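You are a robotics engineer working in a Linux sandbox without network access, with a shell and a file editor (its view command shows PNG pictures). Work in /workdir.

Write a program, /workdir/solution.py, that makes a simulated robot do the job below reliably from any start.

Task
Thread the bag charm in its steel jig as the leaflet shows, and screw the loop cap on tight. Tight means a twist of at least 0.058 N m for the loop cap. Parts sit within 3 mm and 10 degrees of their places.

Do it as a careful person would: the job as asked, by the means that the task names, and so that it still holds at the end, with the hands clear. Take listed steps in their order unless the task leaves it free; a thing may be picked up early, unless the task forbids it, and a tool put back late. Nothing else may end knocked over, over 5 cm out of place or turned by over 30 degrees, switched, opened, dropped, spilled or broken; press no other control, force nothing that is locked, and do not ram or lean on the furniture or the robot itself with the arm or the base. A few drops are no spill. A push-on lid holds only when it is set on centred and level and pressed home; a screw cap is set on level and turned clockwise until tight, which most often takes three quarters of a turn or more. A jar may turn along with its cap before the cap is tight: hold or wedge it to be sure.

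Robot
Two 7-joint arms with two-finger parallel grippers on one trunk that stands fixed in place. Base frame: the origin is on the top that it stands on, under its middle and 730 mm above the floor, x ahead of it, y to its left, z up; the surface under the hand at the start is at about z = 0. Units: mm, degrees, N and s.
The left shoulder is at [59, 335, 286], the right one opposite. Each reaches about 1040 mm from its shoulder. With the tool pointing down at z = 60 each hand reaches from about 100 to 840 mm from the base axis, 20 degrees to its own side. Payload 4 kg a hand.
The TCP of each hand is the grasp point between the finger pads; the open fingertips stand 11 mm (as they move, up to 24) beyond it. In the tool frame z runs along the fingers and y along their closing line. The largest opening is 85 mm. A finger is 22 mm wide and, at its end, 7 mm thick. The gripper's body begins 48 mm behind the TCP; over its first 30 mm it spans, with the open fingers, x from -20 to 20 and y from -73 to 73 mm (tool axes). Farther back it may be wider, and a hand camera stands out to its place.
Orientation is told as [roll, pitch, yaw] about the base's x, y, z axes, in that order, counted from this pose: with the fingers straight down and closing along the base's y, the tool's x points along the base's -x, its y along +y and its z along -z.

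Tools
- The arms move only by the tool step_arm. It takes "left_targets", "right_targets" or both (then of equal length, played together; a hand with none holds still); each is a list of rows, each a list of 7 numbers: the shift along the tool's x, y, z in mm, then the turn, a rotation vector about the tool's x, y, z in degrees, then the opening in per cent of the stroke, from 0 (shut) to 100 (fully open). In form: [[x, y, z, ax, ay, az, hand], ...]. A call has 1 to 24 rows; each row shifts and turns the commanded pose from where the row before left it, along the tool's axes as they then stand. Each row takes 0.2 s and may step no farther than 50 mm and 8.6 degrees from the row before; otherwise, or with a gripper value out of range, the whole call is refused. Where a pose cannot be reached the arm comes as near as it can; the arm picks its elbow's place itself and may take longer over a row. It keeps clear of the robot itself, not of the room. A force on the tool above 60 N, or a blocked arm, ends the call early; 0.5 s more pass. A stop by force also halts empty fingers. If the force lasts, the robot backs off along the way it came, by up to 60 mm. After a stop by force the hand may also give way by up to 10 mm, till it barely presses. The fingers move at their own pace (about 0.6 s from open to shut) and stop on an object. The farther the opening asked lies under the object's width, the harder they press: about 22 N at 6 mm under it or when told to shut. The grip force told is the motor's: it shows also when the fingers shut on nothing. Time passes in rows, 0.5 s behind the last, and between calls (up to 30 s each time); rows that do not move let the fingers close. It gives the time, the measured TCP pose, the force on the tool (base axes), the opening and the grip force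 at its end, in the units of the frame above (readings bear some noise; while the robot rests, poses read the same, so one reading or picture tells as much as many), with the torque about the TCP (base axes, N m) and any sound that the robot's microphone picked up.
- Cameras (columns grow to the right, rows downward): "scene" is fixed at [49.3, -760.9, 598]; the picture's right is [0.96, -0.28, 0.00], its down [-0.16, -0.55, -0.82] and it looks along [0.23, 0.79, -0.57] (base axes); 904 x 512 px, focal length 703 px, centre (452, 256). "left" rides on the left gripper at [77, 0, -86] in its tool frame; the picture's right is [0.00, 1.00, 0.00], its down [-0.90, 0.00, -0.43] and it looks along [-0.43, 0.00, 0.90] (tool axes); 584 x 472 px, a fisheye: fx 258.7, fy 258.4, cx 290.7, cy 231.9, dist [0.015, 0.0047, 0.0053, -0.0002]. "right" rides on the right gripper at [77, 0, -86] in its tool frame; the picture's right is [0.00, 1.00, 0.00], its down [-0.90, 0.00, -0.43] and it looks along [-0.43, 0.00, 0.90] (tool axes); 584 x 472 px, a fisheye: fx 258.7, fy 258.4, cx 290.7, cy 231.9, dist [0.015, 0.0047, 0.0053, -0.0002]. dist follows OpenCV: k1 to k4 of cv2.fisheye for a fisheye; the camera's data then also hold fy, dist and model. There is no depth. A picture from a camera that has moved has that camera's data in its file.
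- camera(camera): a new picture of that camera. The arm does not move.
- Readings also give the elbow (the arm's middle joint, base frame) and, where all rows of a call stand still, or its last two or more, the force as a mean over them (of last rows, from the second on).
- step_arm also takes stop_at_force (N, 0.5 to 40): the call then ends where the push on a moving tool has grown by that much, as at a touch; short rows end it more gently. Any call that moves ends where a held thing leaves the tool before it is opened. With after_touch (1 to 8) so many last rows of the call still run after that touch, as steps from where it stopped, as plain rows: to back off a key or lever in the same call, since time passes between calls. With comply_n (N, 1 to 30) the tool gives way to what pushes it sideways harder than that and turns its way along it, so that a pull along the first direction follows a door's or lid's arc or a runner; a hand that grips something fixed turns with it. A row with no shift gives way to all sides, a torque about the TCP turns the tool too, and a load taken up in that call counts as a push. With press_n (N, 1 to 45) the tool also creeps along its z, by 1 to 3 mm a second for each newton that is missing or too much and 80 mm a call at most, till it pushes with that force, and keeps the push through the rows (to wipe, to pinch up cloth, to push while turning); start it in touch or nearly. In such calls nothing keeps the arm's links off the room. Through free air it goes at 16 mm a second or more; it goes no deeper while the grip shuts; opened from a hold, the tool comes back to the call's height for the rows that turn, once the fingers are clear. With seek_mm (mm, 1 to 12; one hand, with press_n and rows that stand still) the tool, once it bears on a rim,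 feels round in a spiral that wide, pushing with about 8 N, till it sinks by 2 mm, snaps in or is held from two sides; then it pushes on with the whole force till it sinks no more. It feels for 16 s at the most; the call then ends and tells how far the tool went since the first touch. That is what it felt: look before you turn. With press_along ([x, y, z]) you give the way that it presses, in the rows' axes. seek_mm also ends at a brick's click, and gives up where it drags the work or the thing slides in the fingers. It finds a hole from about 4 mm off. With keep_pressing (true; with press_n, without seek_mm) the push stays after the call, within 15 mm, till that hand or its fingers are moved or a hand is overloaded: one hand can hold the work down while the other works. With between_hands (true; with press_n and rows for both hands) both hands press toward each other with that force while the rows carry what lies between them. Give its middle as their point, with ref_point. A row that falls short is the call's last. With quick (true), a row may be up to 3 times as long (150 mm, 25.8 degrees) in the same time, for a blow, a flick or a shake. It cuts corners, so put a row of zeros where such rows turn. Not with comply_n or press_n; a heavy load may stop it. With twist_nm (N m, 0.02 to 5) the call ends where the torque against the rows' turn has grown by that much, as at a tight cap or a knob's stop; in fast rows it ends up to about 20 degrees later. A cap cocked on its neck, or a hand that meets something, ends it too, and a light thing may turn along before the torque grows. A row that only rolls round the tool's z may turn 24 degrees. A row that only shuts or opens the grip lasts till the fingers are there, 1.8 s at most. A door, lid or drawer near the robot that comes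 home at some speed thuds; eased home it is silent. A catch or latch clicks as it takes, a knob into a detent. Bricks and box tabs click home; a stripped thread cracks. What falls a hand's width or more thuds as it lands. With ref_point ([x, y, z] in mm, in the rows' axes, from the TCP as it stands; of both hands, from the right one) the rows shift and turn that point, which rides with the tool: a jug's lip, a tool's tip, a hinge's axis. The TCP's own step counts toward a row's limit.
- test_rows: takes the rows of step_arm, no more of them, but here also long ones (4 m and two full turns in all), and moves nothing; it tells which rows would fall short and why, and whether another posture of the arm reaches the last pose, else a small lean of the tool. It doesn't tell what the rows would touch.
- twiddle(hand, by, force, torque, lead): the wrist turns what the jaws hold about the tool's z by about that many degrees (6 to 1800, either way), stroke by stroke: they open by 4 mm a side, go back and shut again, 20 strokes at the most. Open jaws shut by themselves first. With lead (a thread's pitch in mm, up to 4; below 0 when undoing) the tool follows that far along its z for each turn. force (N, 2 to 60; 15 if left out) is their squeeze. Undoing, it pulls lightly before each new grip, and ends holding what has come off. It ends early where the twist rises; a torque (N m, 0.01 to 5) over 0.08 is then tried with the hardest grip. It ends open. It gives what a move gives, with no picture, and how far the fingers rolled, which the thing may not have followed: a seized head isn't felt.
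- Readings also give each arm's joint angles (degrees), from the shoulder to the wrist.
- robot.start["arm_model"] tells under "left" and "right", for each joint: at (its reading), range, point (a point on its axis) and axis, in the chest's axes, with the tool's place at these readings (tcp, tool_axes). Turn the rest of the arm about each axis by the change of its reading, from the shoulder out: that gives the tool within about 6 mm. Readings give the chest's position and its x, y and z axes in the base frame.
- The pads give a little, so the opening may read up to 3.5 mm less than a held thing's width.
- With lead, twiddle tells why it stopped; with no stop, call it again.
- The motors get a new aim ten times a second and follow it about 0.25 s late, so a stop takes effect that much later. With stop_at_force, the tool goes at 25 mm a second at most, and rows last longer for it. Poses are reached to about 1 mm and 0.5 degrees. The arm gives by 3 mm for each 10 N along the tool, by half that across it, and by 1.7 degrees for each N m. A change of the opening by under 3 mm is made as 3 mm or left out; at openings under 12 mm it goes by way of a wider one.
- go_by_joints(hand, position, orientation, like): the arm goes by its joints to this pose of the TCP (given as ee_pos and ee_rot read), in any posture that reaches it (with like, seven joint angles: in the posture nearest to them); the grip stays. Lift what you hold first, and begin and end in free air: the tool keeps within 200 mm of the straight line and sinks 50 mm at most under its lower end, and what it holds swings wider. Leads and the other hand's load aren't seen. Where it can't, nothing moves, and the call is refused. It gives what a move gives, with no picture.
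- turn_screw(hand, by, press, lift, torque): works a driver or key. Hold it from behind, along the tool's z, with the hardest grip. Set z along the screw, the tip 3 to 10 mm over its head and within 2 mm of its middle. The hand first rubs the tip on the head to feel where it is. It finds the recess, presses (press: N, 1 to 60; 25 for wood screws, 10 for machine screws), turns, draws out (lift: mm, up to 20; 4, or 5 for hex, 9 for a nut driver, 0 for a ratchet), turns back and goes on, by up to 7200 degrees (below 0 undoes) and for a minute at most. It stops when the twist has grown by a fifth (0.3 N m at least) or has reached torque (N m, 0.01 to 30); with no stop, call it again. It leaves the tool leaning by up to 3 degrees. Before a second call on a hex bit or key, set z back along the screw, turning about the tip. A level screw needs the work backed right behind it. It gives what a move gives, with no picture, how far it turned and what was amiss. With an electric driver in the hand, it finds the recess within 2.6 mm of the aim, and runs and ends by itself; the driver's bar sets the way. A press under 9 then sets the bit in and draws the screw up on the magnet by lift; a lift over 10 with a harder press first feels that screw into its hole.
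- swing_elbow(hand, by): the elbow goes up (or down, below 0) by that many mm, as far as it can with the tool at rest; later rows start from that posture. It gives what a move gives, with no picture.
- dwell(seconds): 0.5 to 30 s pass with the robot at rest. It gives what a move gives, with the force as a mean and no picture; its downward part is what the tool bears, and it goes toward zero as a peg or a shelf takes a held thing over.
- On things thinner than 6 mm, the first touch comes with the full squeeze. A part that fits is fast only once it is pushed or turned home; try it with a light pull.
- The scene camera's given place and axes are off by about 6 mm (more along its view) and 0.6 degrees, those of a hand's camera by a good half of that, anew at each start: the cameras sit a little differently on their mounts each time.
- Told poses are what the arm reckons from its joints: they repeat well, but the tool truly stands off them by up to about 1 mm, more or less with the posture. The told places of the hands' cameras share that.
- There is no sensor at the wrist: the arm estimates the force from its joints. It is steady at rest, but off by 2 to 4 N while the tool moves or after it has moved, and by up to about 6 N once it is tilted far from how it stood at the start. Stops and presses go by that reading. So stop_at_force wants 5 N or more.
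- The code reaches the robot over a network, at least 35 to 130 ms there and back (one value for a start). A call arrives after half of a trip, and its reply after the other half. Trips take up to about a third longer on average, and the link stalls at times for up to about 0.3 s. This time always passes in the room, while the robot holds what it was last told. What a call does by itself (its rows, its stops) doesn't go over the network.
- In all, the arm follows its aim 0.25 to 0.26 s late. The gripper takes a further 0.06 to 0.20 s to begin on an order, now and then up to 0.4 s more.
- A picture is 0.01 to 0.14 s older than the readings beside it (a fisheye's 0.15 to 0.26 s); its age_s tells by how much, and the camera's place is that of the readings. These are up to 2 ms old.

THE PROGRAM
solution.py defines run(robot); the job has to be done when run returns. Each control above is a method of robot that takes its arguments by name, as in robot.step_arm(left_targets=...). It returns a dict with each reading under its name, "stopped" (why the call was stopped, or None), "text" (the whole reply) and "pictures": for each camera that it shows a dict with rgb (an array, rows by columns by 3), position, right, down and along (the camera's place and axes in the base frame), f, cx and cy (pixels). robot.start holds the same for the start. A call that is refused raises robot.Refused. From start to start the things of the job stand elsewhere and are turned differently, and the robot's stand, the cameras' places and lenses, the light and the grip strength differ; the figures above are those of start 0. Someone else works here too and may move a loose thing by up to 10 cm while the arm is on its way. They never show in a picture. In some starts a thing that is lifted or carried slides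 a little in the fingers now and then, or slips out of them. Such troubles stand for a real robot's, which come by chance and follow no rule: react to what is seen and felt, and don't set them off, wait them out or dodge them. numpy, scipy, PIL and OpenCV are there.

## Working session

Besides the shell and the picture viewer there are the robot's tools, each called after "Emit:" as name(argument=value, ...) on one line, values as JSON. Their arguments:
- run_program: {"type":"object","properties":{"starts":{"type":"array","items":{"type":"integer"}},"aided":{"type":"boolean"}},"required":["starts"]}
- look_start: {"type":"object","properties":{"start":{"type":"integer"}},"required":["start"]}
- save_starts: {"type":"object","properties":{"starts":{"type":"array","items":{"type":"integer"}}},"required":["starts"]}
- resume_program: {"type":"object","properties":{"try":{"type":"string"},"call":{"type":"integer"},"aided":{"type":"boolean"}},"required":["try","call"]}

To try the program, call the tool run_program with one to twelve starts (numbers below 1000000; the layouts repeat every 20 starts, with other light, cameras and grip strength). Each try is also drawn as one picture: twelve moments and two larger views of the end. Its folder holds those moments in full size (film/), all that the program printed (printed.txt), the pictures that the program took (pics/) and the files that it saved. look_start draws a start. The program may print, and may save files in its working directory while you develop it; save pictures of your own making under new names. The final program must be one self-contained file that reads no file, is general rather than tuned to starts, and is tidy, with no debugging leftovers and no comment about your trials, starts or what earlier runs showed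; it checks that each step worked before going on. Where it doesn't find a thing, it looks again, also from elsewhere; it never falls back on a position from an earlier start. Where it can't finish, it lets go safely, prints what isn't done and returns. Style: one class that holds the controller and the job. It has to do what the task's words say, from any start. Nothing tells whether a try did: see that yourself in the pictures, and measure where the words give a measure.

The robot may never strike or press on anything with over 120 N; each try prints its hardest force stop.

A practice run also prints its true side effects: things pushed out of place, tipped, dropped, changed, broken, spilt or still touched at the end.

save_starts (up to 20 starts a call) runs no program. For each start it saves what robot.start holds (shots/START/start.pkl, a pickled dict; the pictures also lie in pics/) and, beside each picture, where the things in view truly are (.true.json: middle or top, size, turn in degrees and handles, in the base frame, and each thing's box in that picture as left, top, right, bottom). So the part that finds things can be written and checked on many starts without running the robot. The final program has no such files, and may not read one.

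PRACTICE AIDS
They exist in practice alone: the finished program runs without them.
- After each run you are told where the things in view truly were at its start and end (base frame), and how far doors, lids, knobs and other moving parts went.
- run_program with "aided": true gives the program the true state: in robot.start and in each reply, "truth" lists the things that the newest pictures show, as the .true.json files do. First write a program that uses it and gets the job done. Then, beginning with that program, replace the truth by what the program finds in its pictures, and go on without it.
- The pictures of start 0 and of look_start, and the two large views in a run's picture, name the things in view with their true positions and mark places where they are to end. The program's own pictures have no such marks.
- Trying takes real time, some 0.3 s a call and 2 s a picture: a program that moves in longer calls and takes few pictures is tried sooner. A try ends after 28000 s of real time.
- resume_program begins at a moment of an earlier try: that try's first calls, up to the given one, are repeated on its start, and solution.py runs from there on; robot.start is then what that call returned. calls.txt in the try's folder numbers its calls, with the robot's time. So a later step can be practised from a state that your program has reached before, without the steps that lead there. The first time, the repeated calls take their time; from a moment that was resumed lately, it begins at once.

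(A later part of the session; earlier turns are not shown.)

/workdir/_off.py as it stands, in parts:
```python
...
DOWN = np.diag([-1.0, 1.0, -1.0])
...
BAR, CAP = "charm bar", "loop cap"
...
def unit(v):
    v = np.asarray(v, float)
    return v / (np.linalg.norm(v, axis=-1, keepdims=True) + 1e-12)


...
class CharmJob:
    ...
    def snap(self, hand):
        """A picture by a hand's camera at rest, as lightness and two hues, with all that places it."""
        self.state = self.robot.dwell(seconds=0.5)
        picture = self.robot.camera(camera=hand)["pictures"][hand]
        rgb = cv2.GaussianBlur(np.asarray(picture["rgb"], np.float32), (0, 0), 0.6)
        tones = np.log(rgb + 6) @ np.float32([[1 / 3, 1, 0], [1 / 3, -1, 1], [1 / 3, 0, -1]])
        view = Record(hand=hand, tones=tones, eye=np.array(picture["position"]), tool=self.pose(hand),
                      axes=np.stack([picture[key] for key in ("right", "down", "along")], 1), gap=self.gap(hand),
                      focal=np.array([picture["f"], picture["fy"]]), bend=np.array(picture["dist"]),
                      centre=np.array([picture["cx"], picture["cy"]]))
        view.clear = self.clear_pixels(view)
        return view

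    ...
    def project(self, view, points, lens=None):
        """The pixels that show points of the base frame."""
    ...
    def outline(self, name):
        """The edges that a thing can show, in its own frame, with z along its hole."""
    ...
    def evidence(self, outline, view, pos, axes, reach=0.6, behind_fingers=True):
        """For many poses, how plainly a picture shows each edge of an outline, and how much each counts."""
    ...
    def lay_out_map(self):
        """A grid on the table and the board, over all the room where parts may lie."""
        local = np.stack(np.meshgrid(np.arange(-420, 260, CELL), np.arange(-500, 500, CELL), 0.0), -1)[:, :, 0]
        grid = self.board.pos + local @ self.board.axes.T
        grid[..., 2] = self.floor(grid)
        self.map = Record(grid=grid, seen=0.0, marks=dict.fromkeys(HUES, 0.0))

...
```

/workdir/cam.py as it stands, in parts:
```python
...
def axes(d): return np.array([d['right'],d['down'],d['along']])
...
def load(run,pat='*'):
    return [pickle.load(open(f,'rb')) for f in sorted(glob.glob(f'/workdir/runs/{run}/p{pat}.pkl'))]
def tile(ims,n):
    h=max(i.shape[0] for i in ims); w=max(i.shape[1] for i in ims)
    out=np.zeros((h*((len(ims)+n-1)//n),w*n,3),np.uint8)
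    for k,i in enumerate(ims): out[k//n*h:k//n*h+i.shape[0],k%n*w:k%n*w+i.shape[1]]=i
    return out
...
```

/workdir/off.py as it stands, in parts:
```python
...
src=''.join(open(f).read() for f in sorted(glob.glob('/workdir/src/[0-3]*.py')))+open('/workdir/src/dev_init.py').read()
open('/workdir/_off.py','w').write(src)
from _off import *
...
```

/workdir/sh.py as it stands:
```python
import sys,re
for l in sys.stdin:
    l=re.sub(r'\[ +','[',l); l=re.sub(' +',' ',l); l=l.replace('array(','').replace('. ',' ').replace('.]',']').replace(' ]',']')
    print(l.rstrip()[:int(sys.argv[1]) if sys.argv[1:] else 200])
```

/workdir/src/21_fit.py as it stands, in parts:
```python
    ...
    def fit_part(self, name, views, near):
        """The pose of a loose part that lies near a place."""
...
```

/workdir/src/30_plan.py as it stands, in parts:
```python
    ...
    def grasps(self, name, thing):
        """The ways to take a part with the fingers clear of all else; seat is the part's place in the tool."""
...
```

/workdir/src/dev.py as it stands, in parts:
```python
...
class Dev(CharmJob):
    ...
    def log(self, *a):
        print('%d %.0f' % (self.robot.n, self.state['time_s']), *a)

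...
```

```bash
cd /workdir && grep -A12 "== wooden" runs/018_start10/log.txt | python3 sh.py 170; echo ...; grep -A9 "== brass" runs/018_start10/log.txt | tail -5 | python3 sh.py 170; echo ...;  grep -A60 "== loop" runs/018_start10/log.txt | grep -v "fit brass\|shows locate" | python3 sh.py 260 | head -32; echo; grep -B3 -A1 "^358" runs/018_start6/log.txt | python3 sh.py 260
```

```text
57 142 == wooden bead
69 166 fit wooden bead [61, 65, 69] [451.5 51.6 17] m 2.35 tilt 0 yaw -2 err [-0.5 0.6 0] T yaw 93 tilt 0
69 166 shows locate True col 0.87
69 166 plan 0.1 left seat [0 0 17.8] z [0 0 -1] gap 34.0 1.1s
73 177 hover [452 51.7 17] m 2.24 tilt 0 yaw -2 err [-0 0.7 0] T yaw 93 tilt 0
84 189 bar tip [-2.7 1.1] m 1.40 jig [335.8 41.5] 0.1 1.67 [334 42 84] T yaw -90 tilt 2
84 189 held [-0.1 0 17.5] -> [-0.3 -0 17.2] turn [-25.6 0.1 0.4] m 0.58 true [-14.4 0.1 22.5] T yaw 92 tilt 21
87 196 pecks [-0.5 -0.5 -8.9]
94 204 shows seated False col 0.01 [335.3 41.1 65] m 0.74 tilt 0 yaw 1 err [297.3 -130.9 56] T yaw -3 tilt 98
wooden bead: it is not on the bar
169 426 fit wooden bead [164, 169] [38.4 171.8 10] m 1.30 tilt 100 yaw -175 err [0.4 -0.2 1] T yaw -4 tilt 98
169 426 shows locate True col 0.97
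169 426 plan 19.0 left seat [8 0 21] z [-0.7 0.1 -0.7] gap 32.0 0.3s
...
310 705 fit loop cap [304, 307, 310] [426.1 -117 17.3] m 1.54 tilt 21 yaw -12 err [164.3 -316.7 1.3] T yaw -17 tilt 90
310 705 shows locate True col 0.78
310 705 plan 0.0 right seat [0 0 18.8] z [0 -0 -1] gap 30.0 0.2s
314 714 hover [422.7 -119.6 16] m 2.20 tilt 0 yaw -145 err [-1.3 -0.6 0] T yaw -55 tilt 0
 STOP 319 go_by_joints stopped (right hand): the held thing left the tool; the commanded pose is now the measured one
...
515 1139 == loop cap
525 1160 fit loop cap [519, 522, 525] [261.9 200.2 16] m 1.91 tilt 90 yaw -16 err [0.1 0.5 0] T yaw -17 tilt 90
525 1160 plan 4.3 left seat [7.3 0 20.3] z [0.2 0.7 -0.7] gap 30.0 0.2s
526 1166 plan 4.3 left seat [7.3 0 20.3] z [0.2 0.7 -0.7] gap 30.0 0.2s
531 1174 hover [262.2 200.1 16] m 1.72 tilt 90 yaw -16 err [0.5 0.4 0] T yaw -17 tilt 90
543 1193 bar tip [0.9 0.5] m 1.71 jig [335.2 40.9] 1.3 1.54 [336 41 84] T yaw -90 tilt 0
543 1193 held [7 0 20] -> [8 -0 20] turn [-0 7.2 -0] m 2.07 true [4.7 -0.6 23.8] T yaw -37 tilt 3
580 1244 pecks [-0.4 -0.3 -0] [1 0.3 0.2] [0.1 0.7 -0] [-1.1 -0.8 -0.1] [1.4 1.5 0.1] [0.3 -1.3 0.2] [-1.5 -2.5 0.1] [-1.8 0.4 0.2] [-0.5 1.8 0.1] [2.2 0 -0.1] [-2.2 -1.1 0.1] [2.2 2.2 -0]
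 STOP 582 go_by_joints stopped (left hand): the held thing left the tool; the commanded pose is now the measured one
loop cap: the left arm was stopped on its way (stopped (left hand): the held thing left the tool; the commanded pose is now the measured one)
 HEARD 583 thud
624 1360 fit loop cap [616, 620, 624] [380.9 102.3 21.5] m 1.22 tilt 90 yaw -160 err [7.2 -120.7 2.5] T yaw 3 tilt 89
624 1360 plan 19.7 left seat [-8 0 21] z [0 -0.7 -0.7] gap 30.0 0.2s
625 1366 plan 18.5 right seat [8 0 21] z [0.2 -0.7 -0.7] gap 30.0 0.3s
630 1375 hover [381 102.4 21.5] m 0.95 tilt 90 yaw -160 err [7.3 -120.6 2.5] T yaw 3 tilt 89
loop cap: the fingers have not closed on it squarely
650 1421 fit loop cap [641, 645, 650] [385 103.4 20.3] m 1.27 tilt 90 yaw -177 err [18.9 -119.6 1.3] T yaw 8 tilt 89
650 1421 plan 21.6 left seat [8 0 21] z [0 -0.7 -0.7] gap 30.0 0.2s
651 1427 plan 21.8 left seat [8 0 21] z [0 -0.7 -0.7] gap 30.0 0.2s
655 1434 hover [386.4 103.5 20.3] m 0.76 tilt 90 yaw -178 err [20.3 -119.4 1.3] T yaw 8 tilt 89
loop cap: the fingers have not closed on it squarely
673 1468 fit loop cap [664, 669, 673] [392.8 103.1 23] m 1.20 tilt 95 yaw -174 err [13.3 -118.8 4] T yaw 5 tilt 89
673 1468 plan 15.9 left seat [-6.7 0 21.7] z [-0.2 -0.5 -0.8] gap 30.0 0.3s
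674 1475 plan 15.9 left seat [-6.7 0 21.7] z [-0.2 -0.5 -0.8] gap 30.0 0.4s
678 1484 hover [393.6 103.1 23] m 1.38 tilt 95 yaw -174 err [14.1 -118.9 4] T yaw 5 tilt 89
loop cap: the fingers have not closed on it squarely
696 1508 fit loop cap [688, 692, 696] [391.9 101.7 21.7] m 1.29 tilt 90 yaw 177 err [6.1 -120.3 2.7] T yaw 2 tilt 89
696 1508 plan 15.0 left seat [8 0 21] z [-0 -0.7 -0.7] gap 30.0 0.3s
697 1515 plan 14.8 left seat [8 0 21] z [-0 -0.7 -0.7] gap 30.0 0.4s
701 1522 hover [392.4 101.8 21.7] m 0.82 tilt 90 yaw 175 err [6.6 -120.2 2.7] T yaw 2 tilt 89
loop cap: the fingers have not closed on it squarely
719 1556 fit loop cap [710, 715, 719] [396 86.2 16] m 1.09 tilt 90 yaw 163 err [-8.6 -132.8 -3] T yaw -6 tilt 89

314 652 hover [320.9 -133.8 16] m 1.99 tilt 90 yaw 32 err [-0 0 0] T yaw 31 tilt 90
326 676 bar tip [-4.8 -0.1] m 1.15 jig [237.2 40.7] -0.2 1.59 [236 41 84] T yaw -90 tilt 0
326 676 held [7.4 -0 19.6] -> [7.4 0 19.5] turn [0 -0.2 -0] m 1.94 true [8.6 0.1 18.8] T yaw -54 tilt 0
358 725 pecks [0.3 0.2 -1] [-1 -0.2 -1] [1.3 0.9 -1] [-0.2 -1.2 -1] [-2 -1.3 -0.9] [-0.8 1.1 -1.2] [1.4 -0.9 -1] [2.1 2.3 -0.9] [0.7 2.3 -0.9] [-1.5 -3.3 -1.1] [2.7 0.7 -6.1]
363 730 shows seated True col 0.81 [241 41.2 150] m 1.76 tilt 0 yaw 64 err [1 0.2 0] T yaw -54 tilt 2
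```

```bash
cd /workdir && cat > o2.py <<'E'
import os,glob,pickle,numpy as np,cv2,sys,time
np.set_printoptions(precision=2,suppress=True,linewidth=220)
open('/workdir/_off.py','w').write(''.join(open(f).read() for f in sorted(glob.glob('/workdir/src/[0-4]*.py'))))
from _off import *
from cam import tile
class Replay:
    start=pickle.load(open('/workdir/shots/0/start.pkl','rb'))
    def dwell(s,seconds): return s.d['last']
    def camera(s,camera): return {'pictures':{camera:s.d}}
def files(run,pat='*'): return sorted(glob.glob(f'/workdir/runs/{run}/p[0-9]*_{pat}.pkl'))
def num(f): return int(os.path.basename(f)[1:5])
def at(run,n):
    return [f for f in files(run) if num(f)<=n][-1]
def view(j,f):
    d=pickle.load(open(f,'rb')); d['rgb']=cv2.imdecode(d['rgb'],1); j.robot.d=d
    v=j.snap(d['cam']); v.tag=d['tag']; v.rgb=d['rgb'][...,::-1].copy(); v.T={t['name']:t for t in d['truth'] or []}; v.n=num(f); v.d=d; return v
def job(run,n):
    j=CharmJob(Replay()); d=pickle.load(open(at(run,n),'rb'))
    for k,x in d['job'].items(): setattr(j,k,Record(**x) if k in ('board','jig','bar','leaflet') and x else x)
    j.state=d['last']
    if j.jig: j.lay_out_map()
    return j
def get(run,*ns):
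    j=job(run,ns[-1]); return j,[view(j,at(run,n)) for n in ns]
def crop(j,v,at,size=60,k=4,name=None,f=None):
    m=j.project(v,np.asarray(at,float)); u,w=int(m[0])-size//2,int(m[1])-size//2
    im=cv2.getRectSubPix(v.rgb,(size,size),(u+size/2-.5,w+size/2-.5)); im=cv2.resize((255*(im/255)**.75).astype(np.uint8),None,fx=k,fy=k,interpolation=cv2.INTER_CUBIC)
    if f is not None:
        o=j.outline(name); s=unit((v.eye-f.pos-f.axes@o[:,:3].mean(0))@f.axes); e,wt=j.evidence(o,v,f.pos[None],f.axes[None],behind_fingers=False)
        P=f.pos+(o[:,:3]+unit(np.cross(o[:,3:6],s))*o[:,12:13])@f.axes.T
        for q,a in zip((j.project(v,P)-[u,w]+.5)*k-.5,wt[0]):
            if a>0.3 and 0<=q.min() and q.max()<size*k-1: im[int(round(q[1])),int(round(q[0]))]=(0,255,0)
    cv2.putText(im,str(v.n),(2,12),0,0.45,(0,255,255))
    return im
E
cat > t_tmp.py <<'E'
from o2 import *
for run in sorted(glob.glob('runs/018*')):
    run=run[5:]
    for h in sorted(glob.glob(f'runs/{run}/h0*.pkl')):
        name,ns,held=pickle.load(open(h,'rb')); out=[]
        for n in ns:
            d=pickle.load(open(at(run,n),'rb')); t=[t for t in d['truth'] if t['name']==name]; hd=d['cam']; L=d['last']
            A=Rotation.from_euler('xyz',L[hd+'_ee_rot'],degrees=True).as_matrix()@DOWN
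            if t: out.append((((np.array(t[0]['centre'])-6*Z*(name==CAP)-L[hd+'_ee_pos'])@A-held['pos']).round(1),t[0]['tilt'],L[hd+'_finger_gap'],L[hd+'_grasp_force'],L['time_s']))
        if len(out)<2 or max(abs(o[0]).max() for o in out)>1.5 or out[-1][1]%180>6: print(run,name,ns,out)
ims=[]
for ns in ((80,83),(539,542)):
    j,V=get('018_start10',*ns)
    ims+=[crop(j,v,v.tool[0]+v.tool[1][:,2]*18,100,3) for v in V]
cv2.imwrite('v/a.png',tile(ims,4))
E
python3 t_tmp.py | python3 sh.py; sed -n 72,90p runs/018_start10/calls.txt
```

```text
018_start1 wooden bead [81, 84] [([1.3, -0.2, -0.8]), 0, 17.8, 39.9, 195.3), ([1.9, 0.1, -0.8]), 0, 17.8, 40.2, 198.2)]
018_start10 wooden bead [80, 83] [([-14.2, 0.1, 5]), 20, 16.7, 24.6, 185.0), ([-14.1, 0.3, 4.9]), 21, 16.7, 25.0, 187.6)]
018_start10 aluminium cube [244, 247] [([1.6, -0.3, 4]), 2, 14.1, 24.3, 575.7), ([0.8, -0.8, 4]), 2, 14.1, 25.2, 578.4)]
018_start10 loop cap [539, 542] [([-2.7, -0.2, 4.1]), 3, 14.4, 24.5, 1188.2), ([-2.5, -0.6, 4.5]), 3, 14.4, 24.8, 1191.3)]
018_start10 loop cap [770, 773] [([89.9, -4.5, 70.5]), 175, 12.5, 25.2, 1658.3), ([90.2, -3.5, 69.4]), 175, 12.5, 24.3, 1661.4)]
018_start4 wooden bead [98, 101] [([1 , 0.2, -1.8]), 2, 17.6, 40.4, 238.2), ([0.8, -0.3, -2.1]), 2, 17.6, 40.3, 241.2)]
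018_start6 wooden bead [94, 97] [([-0.1, 0 , 0.3]), 10, 17.5, 20.9, 232.3), ([0.2, 0.1, 0.2]), 10, 17.5, 20.8, 235.3)]
72 176.8 s dwell
73 176.9 s camera
74 177.9 s step_arm
75 179.9 s step_arm
76 181.1 s step_arm
77 182.2 s step_arm
78 183.9 s go_by_joints
79 185.0 s dwell
80 185.0 s camera
81 186.5 s go_by_joints
82 187.6 s dwell
83 187.7 s camera
84 188.8 s go_by_joints
85 190.8 s step_arm
86 192.3 s step_arm
87 195.7 s step_arm
88 198.1 s step_arm
89 199.3 s step_arm
90 200.5 s step_arm
```

View /workdir/v/a.png

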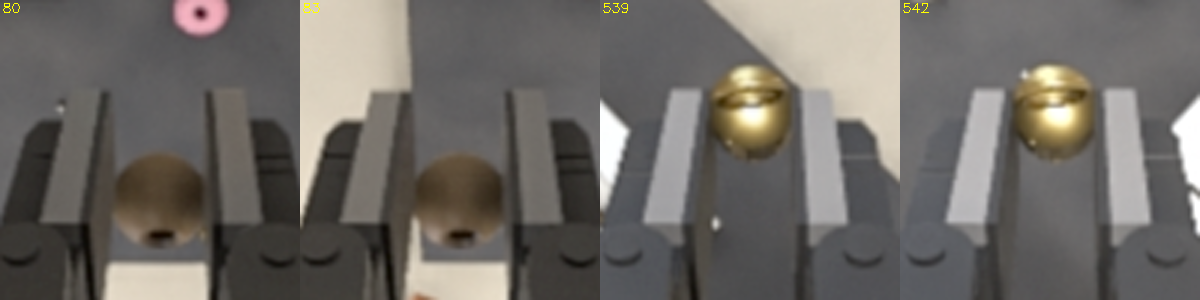

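```bash
cd /workdir && grep -B3 "no longer" runs/018_start4/log.txt | grep "hover\|fit" | python3 sh.py 150; for s in 3 5 7 8; do grep -m1 -B6 "no room" runs/018_start$s/log.txt | grep "fit" | head -1| python3 sh.py 150; done; cat > t_tmp.py <<'E'
from o2 import *
import re
ims=[]
for s,name in ((3,'aluminium cube'),(5,CAP),(7,'aluminium cube'),(8,'aluminium cube')):
    L=open(f'runs/018_start{s}/log.txt').read(); L=L[:L.index('no room')]
    ns=eval(re.findall(r'fit %s (\[.*?\])'%name,L)[-1])
    j,V=get(f'018_start{s}',*ns); c=np.array(V[-1].T[name]['centre'])
    f=j.fit_part(name,V,c); print(s,f.pos-j.board.pos,len(j.grasps(name,f)))
    ims+=[crop(j,v,f.pos,140,2,name,f) for v in V]
    while len(ims)%3: ims.append(ims[-1]*0)
cv2.imwrite('v/a.png',tile(ims,6))
E
sed -i 's/    if j.jig: j.lay_out_map()/    if j.jig:\n        j.lay_out_map(); j.remember(view(j,at(run,n)))/' o2.py; python3 t_tmp.py
```

```text
72 178 hover [240.8 174.2 8.9] m 1.88 tilt 107 yaw 75 err [3.8 0.2 -0.1] T yaw 36 tilt 68
127 301 hover [274.1 -68.2 16] m 0.30 tilt 0 yaw 165 err [-84.9 19.8 0] T yaw 166 tilt 0
103 244 fit aluminium cube [97, 100, 103] [297.7 -209.3 7] m 1.41 tilt 90 yaw -100 err [-0.3 -0.3 0] T yaw -114 tilt 90
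291 606 fit loop cap [285, 288, 291] [210.8 -166.3 7] m 1.85 tilt 90 yaw -87 err [11.8 -0.1 0] T yaw 92 tilt 90
105 206 fit aluminium cube [97, 101, 105] [81.6 77.1 7] m 1.67 tilt 0 yaw -28 err [0.6 0.1 0] T yaw -117 tilt 0
110 226 fit aluminium cube [102, 106, 110] [144.8 245.7 7] m 1.46 tilt 1 yaw 135 err [-0.2 -0.3 0] T yaw 135 tilt 0
3 [ -57.75 -199.77    7.  ] 0
5 [ -95.27 -207.01    7.  ] 0
7 [-124.73   35.43    7.  ] 34
8 [-61.11 204.69   7.  ] 0
```

View /workdir/v/a.png

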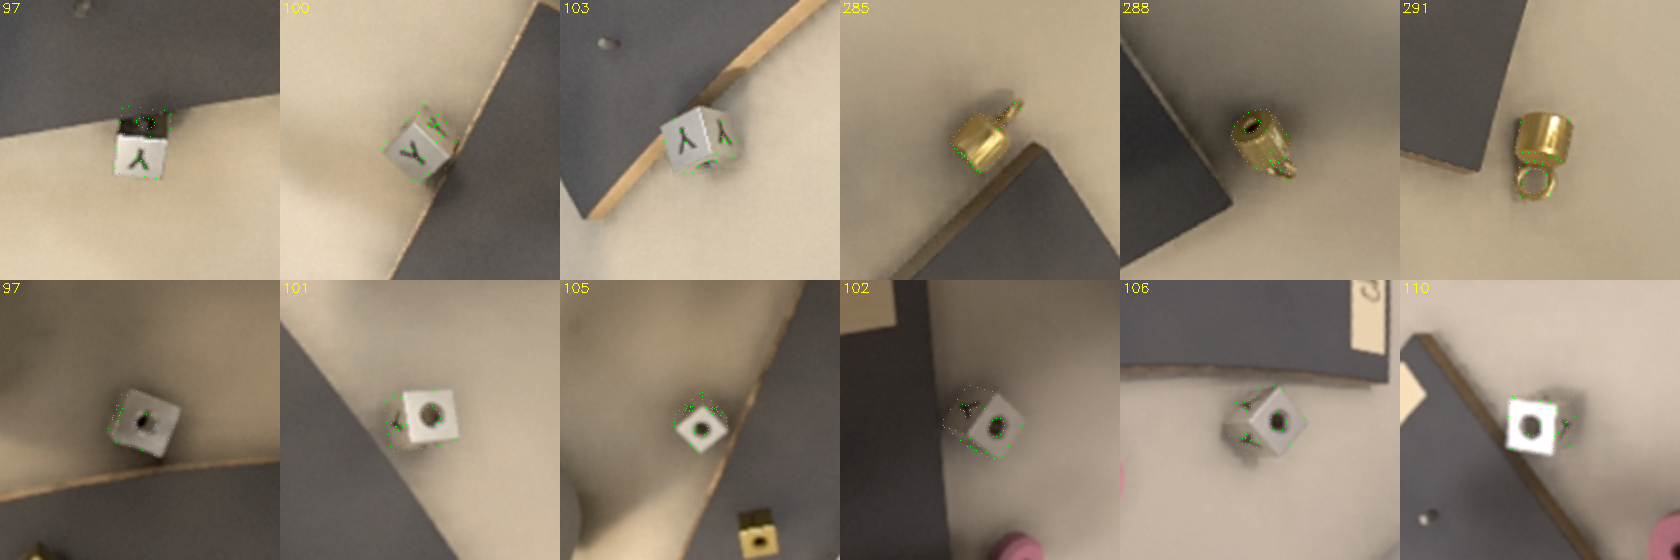

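```bash
cd /workdir && wc -l src/*.py && cat src/00_head.py src/10_motion.py
```

```text
   88 src/00_head.py
  292 src/10_motion.py
  114 src/20_sight.py
  159 src/21_fit.py
  156 src/22_find.py
  123 src/30_plan.py
  351 src/40_job.py
    4 src/50_run.py
  148 src/aided.py
    1 src/am.py
  117 src/dev.py
    9 src/dev_init.py
   16 src/hold.py
 1578 total
"""Threads the bag charm in its jig and screws the loop cap on. Units: mm, degrees, N."""
from itertools import product
from types import SimpleNamespace as Record

import cv2
import numpy as np
from scipy import ndimage
from scipy.sparse.csgraph import dijkstra
from scipy.spatial.transform import Rotation

HANDS = ("right", "left")
SIDE = {"left": 1.0, "right": -1.0}
X, Y, Z = np.eye(3)
DOWN = np.diag([-1.0, 1.0, -1.0])

# The gripper, in its tool frame.
STROKE, PAD_END, PAD_HALF, PALM = 85.0, 24.0, 11.0, -48.0
LENS = np.array([77.0, 0.0, -86.0])

# The work board and what is fitted to it, in the board's frame.
BOARD = np.array([110.0, 190.0, 9.0])
JIG_AT, HOLDER_AT = np.array([-20.0, 0.0, 0.0]), np.array([72.0, 125.0, 0.0])
PINS = [(x, y) for x in (-62.0, 0.0) for y in (-155.0, -95.0, 95.0, 155.0)] + [(72.0, -125.0)]
PLATE_TOP, JIG_TOP, SLOT_FLOOR = 19.0, 37.0, 21.0
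BAR_LENGTH, COLLAR_TOP = 127.0, 36.0
CAP_GRIP, LOOP_GRIP, PITCH, TIGHT = 168.0, 179.0, 0.7, 0.058
CELL = 2.0
LOOP_YAW = 90.0 + 50.0
DETOUR = 12.0
EMPTY = np.zeros((0, 4))

# Hues as log(red / green), log(green / blue) against the table's.
HUES = {"wood": (0.18, 0.25), "aluminium": (-0.02, -0.07), "copper": (0.43, 0.32), "brass": (0.14, 0.49),
        "pink": (0.41, -0.24), "teal": (-1.06, -0.1), "purple": (0.35, -0.8)}

# The parts in the leaflet's order, from the collar up.
BAR, CAP = "charm bar", "loop cap"
PARTS = {
    "wooden bead": Record(shape="ball", colour="wood", width=18.0, height=16.0, letter=None),
    "aluminium cube": Record(shape="cube", colour="aluminium", width=14.0, height=14.0, letter="Y"),
    "copper cube": Record(shape="cube", colour="copper", width=14.0, height=14.0, letter="O"),
    "brass cube": Record(shape="cube", colour="brass", width=14.0, height=14.0, letter="J"),
    "pink bead": Record(shape="disc", colour="pink", width=20.0, height=10.0, letter=None),
    "teal bead": Record(shape="ball", colour="teal", width=17.0, height=15.0, letter=None),
    CAP: Record(shape="cap", colour="brass", width=14.0, height=14.0, letter=None),
}
LOOK_ALIKES = {"aluminium cube": "pink bead", "brass cube": CAP, CAP: "brass cube"}
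LETTERS = {
    "Y": [[(0, -3.7), (0, -2), (0, -0.3), (1.25, 1.6), (2.5, 3.5)], [(0, -0.3), (-1.25, 1.6), (-2.5, 3.5)]],
    "O": [[(2.9 * np.cos(angle), 3.3 * np.sin(angle)) for angle in np.linspace(0, 2 * np.pi, 11)]],
    "J": [[(-0.6, 3.1), (1.5, 3.1), (1.5, 0.5), (1.5, -2.1), (0.7, -3.2), (-1.1, -3.2), (-2.2, -1.9)]],
}


class Failed(Exception):
    """A step that did not work."""


class OutOfReach(Failed):
    """A pose that an arm cannot take, or has no clear way to."""


class Lost(Exception):
    """A thing that cannot be found."""


def unit(v):
    v = np.asarray(v, float)
    return v / (np.linalg.norm(v, axis=-1, keepdims=True) + 1e-12)


def turn(axis, angle):
    """Rotation matrices about an axis, for one angle or many."""
    return Rotation.from_rotvec(np.multiply.outer(angle, axis), degrees=True).as_matrix()


def heading(v):
    return np.degrees(np.arctan2(v[..., 1], v[..., 0]))


def frame(z, near_x):
    """Axes (as columns) with the given z, and x as near as can be to near_x."""
    z = unit(z)
    y = unit(np.cross(z, near_x))
    return np.stack([np.cross(y, z), y, np.broadcast_to(z, y.shape)], -1)


class CharmJob:
    # ------------------------------------------------------------------ arm model

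    def read_arms(self):
        """Takes the shoulders, link lengths and joint ranges from the robot's own model."""
        self.arm = {}
        for hand in HANDS:
            model = self.robot.start["arm_model"][hand]
            point = np.array(model["point"] + [model["tcp"]]) + self.state["chest position"]
            shoulder = np.array([*point[0, :2], point[1, 2]])
            lengths = np.linalg.norm(np.diff([shoulder, *point[3::2]], axis=0), axis=1)
            self.arm[hand] = Record(shoulder=shoulder, lengths=lengths, range=np.array(model["range"]))

    def postures(self, hand, pos, axes):
        """Elbow-up joint angles for many tool poses, and how far each is from a limit or a singularity."""
        arm, side = self.arm[hand], SIDE[hand]
        upper, fore, tool = arm.lengths
        pos, axes = np.reshape(pos, (-1, 3)), np.reshape(axes, (-1, 3, 3))
        reach = pos - tool * axes[:, :, 2] - arm.shoulder
        span, out = np.linalg.norm(reach, axis=1), np.hypot(reach[:, 0], reach[:, 1])
        swing = np.degrees(np.arctan2(reach[:, 1], reach[:, 0]))
        elbow = np.arccos(np.clip((span ** 2 - upper ** 2 - fore ** 2) / (2 * upper * fore), -1, 1))
        lean = np.arctan2(out, reach[:, 2]) - np.arctan2(fore * np.sin(elbow), upper + fore * np.cos(elbow))
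        lean, elbow = np.degrees(lean), np.degrees(elbow)
        rest = np.swapaxes(turn(Z, swing) @ turn(Y, lean + elbow), 1, 2) @ axes * [-1, -1, 1]
        flip = np.where(rest[:, 0, 2] < -0.8 * np.hypot(rest[:, 0, 2], rest[:, 1, 2]), -1, 1)
        wrist = np.degrees([np.arctan2(flip * rest[:, 1, 2], flip * rest[:, 0, 2]),
                            flip * np.arccos(np.clip(rest[:, 2, 2], -1, 1)),
                            np.arctan2(flip * rest[:, 2, 1], -flip * rest[:, 2, 0])])
        joints = np.stack([-side * swing, lean, 0 * lean, elbow, side * wrist[0], wrist[1], side * wrist[2]], 1)
        room = np.minimum(joints - arm.range[:, 0], arm.range[:, 1] - joints)
        ease = np.min([room[:, 1:6].min(1), room[:, 6] / 2, abs(wrist[1]) - 6, elbow - 20, 135 - abs(swing),
                       (out - 90) / 3], axis=0)
        return joints, ease

    def chain(self, hand, joints):
        """Elbow, wrist, tool place and tool axes for many postures."""
        arm, side = self.arm[hand], SIDE[hand]
        q = (np.reshape(joints, (-1, 7)) * [-side, 1, side, 1, side, 1, side]).T
        upper = turn(Z, q[0]) @ turn(Y, q[1]) @ turn(Z, q[2])
        fore = upper @ turn(Y, q[3]) @ turn(Z, q[4])
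        axes = fore @ turn(Y, q[5]) @ turn(Z, q[6]) * [-1, -1, 1]
        elbow = arm.shoulder + arm.lengths[0] * upper[:, :, 2]
        wrist = elbow + arm.lengths[1] * fore[:, :, 2]
        return elbow, wrist, wrist + arm.lengths[2] * axes[:, :, 2], axes

    @staticmethod
    def finger_end(gap):
        """How far the fingertips stand beyond the TCP at an opening."""
        return PAD_END - 57.0 + np.sqrt(57.0 ** 2 - (gap / 2 - 6.2) ** 2)

    def finger_balls(self, gap):
        """The two fingers as balls (x, y, z, radius) in the tool frame."""
        end, half = self.finger_end(gap), gap / 2
        balls = [(x, half + y, end - z, 0) for x in (-11, -5.5, 0, 5.5, 11) for y in (0, 7) for z in (0, 7, 14)]
        balls += [(x, half + 8, end - z, 8) for x in (-4, 4) for z in (18, 30)]
        return np.concatenate([balls, np.multiply(balls, [1, -1, 1, 1])])

    @staticmethod
    def hand_balls(gap):
        """The knuckles, body, cameras and wrist as balls in the tool frame."""
        half = gap / 2
        paired = [(0, half + 18, -26, 20), (0, half + 22, -45, 20), (0, 45, -62, 24), (0, 18, -72, 24),
                  (68, 24, -158, 27)]
        middle = [(0, 0, z, 41) for z in range(-105, -290, -25)]
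        middle += [(85, 0, -103, 26), (55, 0, -125, 15), (-45, 0, -110, 28)]
        return np.concatenate([paired, np.multiply(paired, [1, -1, 1, 1]), middle])

    @staticmethod
    def carried(balls, pos, axes):
        """Tool-frame balls in the base frame, for many tool poses."""
        centres = np.reshape(pos, (-1, 1, 3)) + balls[:, :3] @ np.swapaxes(np.reshape(axes, (-1, 3, 3)), 1, 2)
        return np.concatenate([centres, np.broadcast_to(balls[:, 3:], (*centres.shape[:2], 1))], 2)

    def arm_balls(self, hand, joints, tool_balls):
        """The arm's links and the given tool balls in the base frame, for many postures."""
        elbow, wrist, pos, axes = self.chain(hand, joints)
        shoulder = self.arm[hand].shoulder
        links = [(shoulder + t * (elbow - shoulder), r) for t, r in ((0.5, 55), (0.75, 62), (1, 76))]
        links += [(elbow + t * (wrist - elbow), r) for t, r in ((0.25, 62), (0.5, 50), (0.75, 48), (1, 60))]
        links = np.stack([np.column_stack([c, np.full(len(c), r)]) for c, r in links], 1)
        return np.concatenate([links, self.carried(tool_balls, pos, axes)], 1)

    # ------------------------------------------------------------------ keeping clear

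    def on_board(self, place):
        return self.board.pos + self.board.axes @ place

    def filled(self):
        """How far up from its foot the bar is covered."""
        return COLLAR_TOP + sum(PARTS[name].height for name in self.threaded)

    def fixtures(self):
        """The robot's stand, the walls and the leaflet as boxes (origin, axes, low corner, high corner)."""
        boxes = [(np.zeros(3), np.eye(3), low, high) for low, high in (
            ((-125, -24, 0), (52, 24, 118)), ((-125, -24, 82), (74, 24, 118)), ((-38, -38, 0), (38, 38, 75)),
            ((-24, -52, 0), (24, 52, 50)))]
        boxes.append((110 * Z, turn(Y, -13.0), (-24, -20, 0), (18, 20, 900)))
        boxes.append((110 * Z, turn(Y, -13.0), (-90, -90, 740), (90, 90, 950)))
        if self.board:
            boxes += [(self.board.pos, self.board.axes, low, high) for low, high in (
                ((-2000, 515, 0), (2000, 900, 2000)), ((-2000, -1200, 0), (2000, -640, 2000)),
                ((385, -2000, 0), (900, 2000, 2000)))]
        if self.leaflet:
            boxes.append((self.leaflet.pos, self.leaflet.axes, (0, -270, 0), (150, 270, 305)))
        return boxes

    def obstacles(self, with_bar):
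        """All boxes that the arms keep off."""
        boxes = self.fixtures() + [(np.zeros(3), np.eye(3), (-2000, -2000, -500), (2000, 2000, 0))]
        if self.board:
            local = [(-BOARD, BOARD), (HOLDER_AT - (10, 19, 0), HOLDER_AT + (10, 19, 23))]
            local += [((x - 2, y - 2, 0), (x + 2, y + 2, 17)) for x, y in PINS]
            boxes += [(self.board.pos, self.board.axes, low, high) for low, high in local]
        if self.jig:
            boxes += [(self.jig.pos, self.jig.axes, (-x, -y, 0), (x, y, z))
                      for x, y, z in ((30, 40, PLATE_TOP), (10, 20, JIG_TOP))]
        if self.bar and with_bar:
            boxes += [(self.bar.pos, self.bar.axes, (-r, -r, 0), (r, r, z))
                      for r, z in ((9, self.filled() + 15 * (CAP in self.threaded)), (3, BAR_LENGTH))]
        return boxes

    @staticmethod
    def distances(points, boxes):
        """How far each point is from each box; negative inside it."""
        origins, axes, low, high = (np.float32(column) for column in zip(*boxes))
        middles = np.einsum("bi,bij->jb", origins, axes) + (low + high).T / 2
        out = abs(np.float32(points) @ axes.T - middles[:, None]) - (high - low).T[:, None] / 2
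        return np.sqrt(np.square(np.maximum(out, 0)).sum(0)) + np.minimum(out.max(0), 0)

    def clearance(self, hand, balls, with_bar=True):
        """For many sets of balls, the least distance of each set to every obstacle and to the other arm."""
        centres, radii = balls[..., :3], balls[..., 3]
        boxes = self.distances(centres.reshape(-1, 3), self.obstacles(with_bar)).reshape(*radii.shape, -1)
        gaps = list((boxes - radii[..., None]).min(1).T)
        for arm in self.arm.values():
            offset = centres - arm.shoulder
            column = np.hypot(np.hypot(offset[..., 0], offset[..., 1]), np.maximum(offset[..., 2], 0)) - 50
            gaps.append((np.minimum(column, np.linalg.norm(offset, axis=2) - 76) - radii).min(1))
        other = self.other(hand)
        bulk = np.array([(0, 0, -25, 75), (25, 0, -125, 90), (0, 0, -230, 55)])
        if self.pose(other)[0][2] < 400:
            bulk = np.concatenate([self.hand_balls(self.gap(other)), [(0, 0, 6, 20 + self.gap(other) / 2)]])
        apart = [(np.linalg.norm(centres - ball[:3], axis=2) - ball[3] - radii).min(1)
                 for ball in self.arm_balls(other, self.joints(other), bulk)[0]]
        return np.stack(gaps + [np.min(apart, 0) - 15], 1)

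    def rate_poses(self, hand, pos, axes, gap, with_bar=True, fingers=True):
        """A cost for each tool pose: infinite out of reach or too near something, zero when easy."""
        joints, ease = self.postures(hand, pos, axes)
        cost = np.full(len(joints), np.inf)
        good = ease > 3
        if good.any():
            tool = np.concatenate([self.hand_balls(gap)] + [self.finger_balls(gap)[::3]] * fingers)
            room = self.clearance(hand, self.arm_balls(hand, joints[good], tool), with_bar).min(1)
            squeeze = np.maximum(1 - ease[good] / 18, 0) ** 2 + np.maximum(1 - room / 30, 0) ** 2
            cost[good] = np.where(room > 4, 3 * squeeze, np.inf)
        return cost

    def way_is_clear(self, hand, start, end):
        """Whether the straight way between two postures keeps the arm and its load off everything."""
        way = np.linspace(start, end, int(abs(end - start).max() / 2) + 8)
        gap = self.opening[hand]
        tool = np.concatenate([self.hand_balls(gap), self.finger_balls(gap)[::3], self.load[hand]])
        room = self.clearance(hand, self.arm_balls(hand, way, tool))
        ends = np.minimum(room[0], room[-1])
        return bool((room >= np.minimum(np.minimum(0.6 * ends, ends - 1), 20)).all())

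    # ------------------------------------------------------------------ moving

    @staticmethod
    def other(hand):
        return HANDS[1 - HANDS.index(hand)]

    def joints(self, hand):
        return np.array(self.state[hand + "_joint angles"])

    def pose(self, hand):
        """The measured place and axes of a tool."""
        axes = Rotation.from_euler("xyz", self.state[hand + "_ee_rot"], degrees=True).as_matrix() @ DOWN
        return np.array(self.state[hand + "_ee_pos"]), axes

    def gap(self, hand):
        return self.state[hand + "_finger_gap"]

    @staticmethod
    def rest_pose(hand):
        return np.array([390.0, 325.0 * SIDE[hand], 510.0]), turn(Y, -10.0) @ turn(Z, 180.0) @ DOWN

    def hop(self, hand, pos, axes, joints, splits=3):
        """One move by the joints; a move that the robot refuses is made in halves."""
        angles = Rotation.from_matrix(axes @ DOWN).as_euler("xyz", degrees=True)
        try:
            self.state = self.robot.go_by_joints(hand=hand, position=pos.tolist(), orientation=angles.tolist(),
                                                 like=joints.tolist())
        except self.robot.Refused as refusal:
            if not splits:
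                raise OutOfReach(f"the {hand} arm cannot get there ({refusal})") from None
            middle = (self.joints(hand) + joints) / 2
            _, _, via_pos, via_axes = self.chain(hand, middle)
            self.hop(hand, via_pos[0], via_axes[0], middle, splits - 1)
            self.hop(hand, pos, axes, joints, splits - 1)
            return
        self.aim[hand] = self.pose(hand) if self.state["stopped"] else (pos, axes)
        if self.state["stopped"]:
            raise Failed(f"the {hand} arm was stopped on its way ({self.state['stopped']})")

    def waypoints(self, hand, here, goal):
        """Poses that a way may pass: over both of its ends, and a grid over the work."""
        stops = []
        for pos, axes in (here, goal):
            level = frame(-Z, axes[:, 0])
            stops.append((pos - 50 * axes[:, 2], axes))
            for height in (90, 150, 210, 270, 340):
                if height > pos[2]:
                    stops.append((np.array([*pos[:2], height]), axes))
                stops.append((np.array([*(pos - 150 * axes[:, 2])[:2], height]), level))
            for x, y, z in ((300, 0, 230), (400, 100, 300), (250, 100, 320), (330, 250, 340), (300, -100, 230),
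                            (180, -60, 210), (200, -170, 130), (330, -180, 200)):
                stops.append((np.array([x, y * SIDE[hand], z], float), level))
        return stops

    def travel(self, hand, pos, axes):
        """Takes the tool to a pose in free air by the shortest clear chain of joint moves."""
        stops = [self.aim[hand], (pos, axes)] + self.waypoints(hand, self.aim[hand], (pos, axes))
        joints, ease = self.postures(hand, [p for p, _ in stops], [a for _, a in stops])
        joints[0], ease[0] = self.joints(hand), 1
        length = 25 + np.linalg.norm((joints[:, None] - joints) * (1, 1, 1, 1, 0.5, 0.7, 0.3), axis=2)
        length *= np.outer(ease > 0, ease > 0)
        clear = set()
        while True:
            after = dijkstra(length, indices=1, return_predecessors=True)[1]
            if after[0] < 0:
                raise OutOfReach(f"no clear way for the {hand} arm")
            route = [0]
            while route[-1] != 1:
                route.append(after[route[-1]])
            for leg in zip(route, route[1:]):
                if leg not in clear and not self.way_is_clear(hand, *joints[list(leg)]):
                    length[leg] = length[leg[::-1]] = 0
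                    break
                clear.add(leg)
            else:
                break
        for stop in route[1:]:
            self.hop(hand, *stops[stop], joints[stop])

    def park(self, hand):
        pos, axes = self.rest_pose(hand)
        if np.linalg.norm(self.pose(hand)[0] - pos) > 5:
            self.travel(hand, pos, axes)

    def play(self, hand, rows, **options):
        opening = 100 * self.opening[hand] / STROKE
        self.state = self.robot.step_arm(**{hand + "_targets": [[*map(float, row), opening] for row in rows]},
                                         **options)

    def slide(self, hand, pos, axes=None, step=10.0, **options):
        """Moves the tool in a straight line. Tells whether it went all the way."""
        start, start_axes = self.aim[hand]
        axes = start_axes if axes is None else axes
        shift = pos - start
        spin = Rotation.from_matrix(start_axes.T @ axes).as_rotvec(degrees=True)
        count = int(np.clip(np.ceil(max(np.linalg.norm(shift) / step, np.linalg.norm(spin) / 5)), 1, 24))
        self.play(hand, [[*shift @ start_axes @ turn(spin, i / count) / count, *spin / count]
                         for i in range(count)], **options)
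        reached = self.pose(hand)
        if self.state["stopped"]:
            pos = start + unit(shift) * ((reached[0] - start) @ unit(shift))
        on_line = np.linalg.norm(reached[0] - pos) < 3 and abs(reached[1] - axes).max() < 0.03
        self.aim[hand] = (pos, axes) if on_line else reached
        return on_line and not self.state["stopped"]

    def shift(self, hand, by, **options):
        return self.slide(hand, self.aim[hand][0] + by, **options)

    def set_grip(self, hand, gap):
        self.opening[hand] = float(gap)
        self.play(hand, [np.zeros(6)])

    def feel(self, hand):
        """The mean force and torque on a tool at rest."""
        self.state = self.robot.dwell(seconds=1.5)
        return np.array([*self.state[hand + "_ft_force"], *self.state[hand + "_ft_torque"]])

    def easiest(self, hand, pos, axes, cost=0.0):
        """Of many tool poses the one that costs least with the way to it."""
        pos, axes = np.array(pos), np.array(axes)
        effort = abs(self.postures(hand, pos, axes)[0] - self.joints(hand)).max(1) / 150
        cost = cost + effort + self.rate_poses(hand, pos, axes, self.opening[hand])
        if np.isinf(cost.min()):
            raise OutOfReach(f"the {hand} hand cannot get there")
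        return pos[cost.argmin()], axes[cost.argmin()]
```

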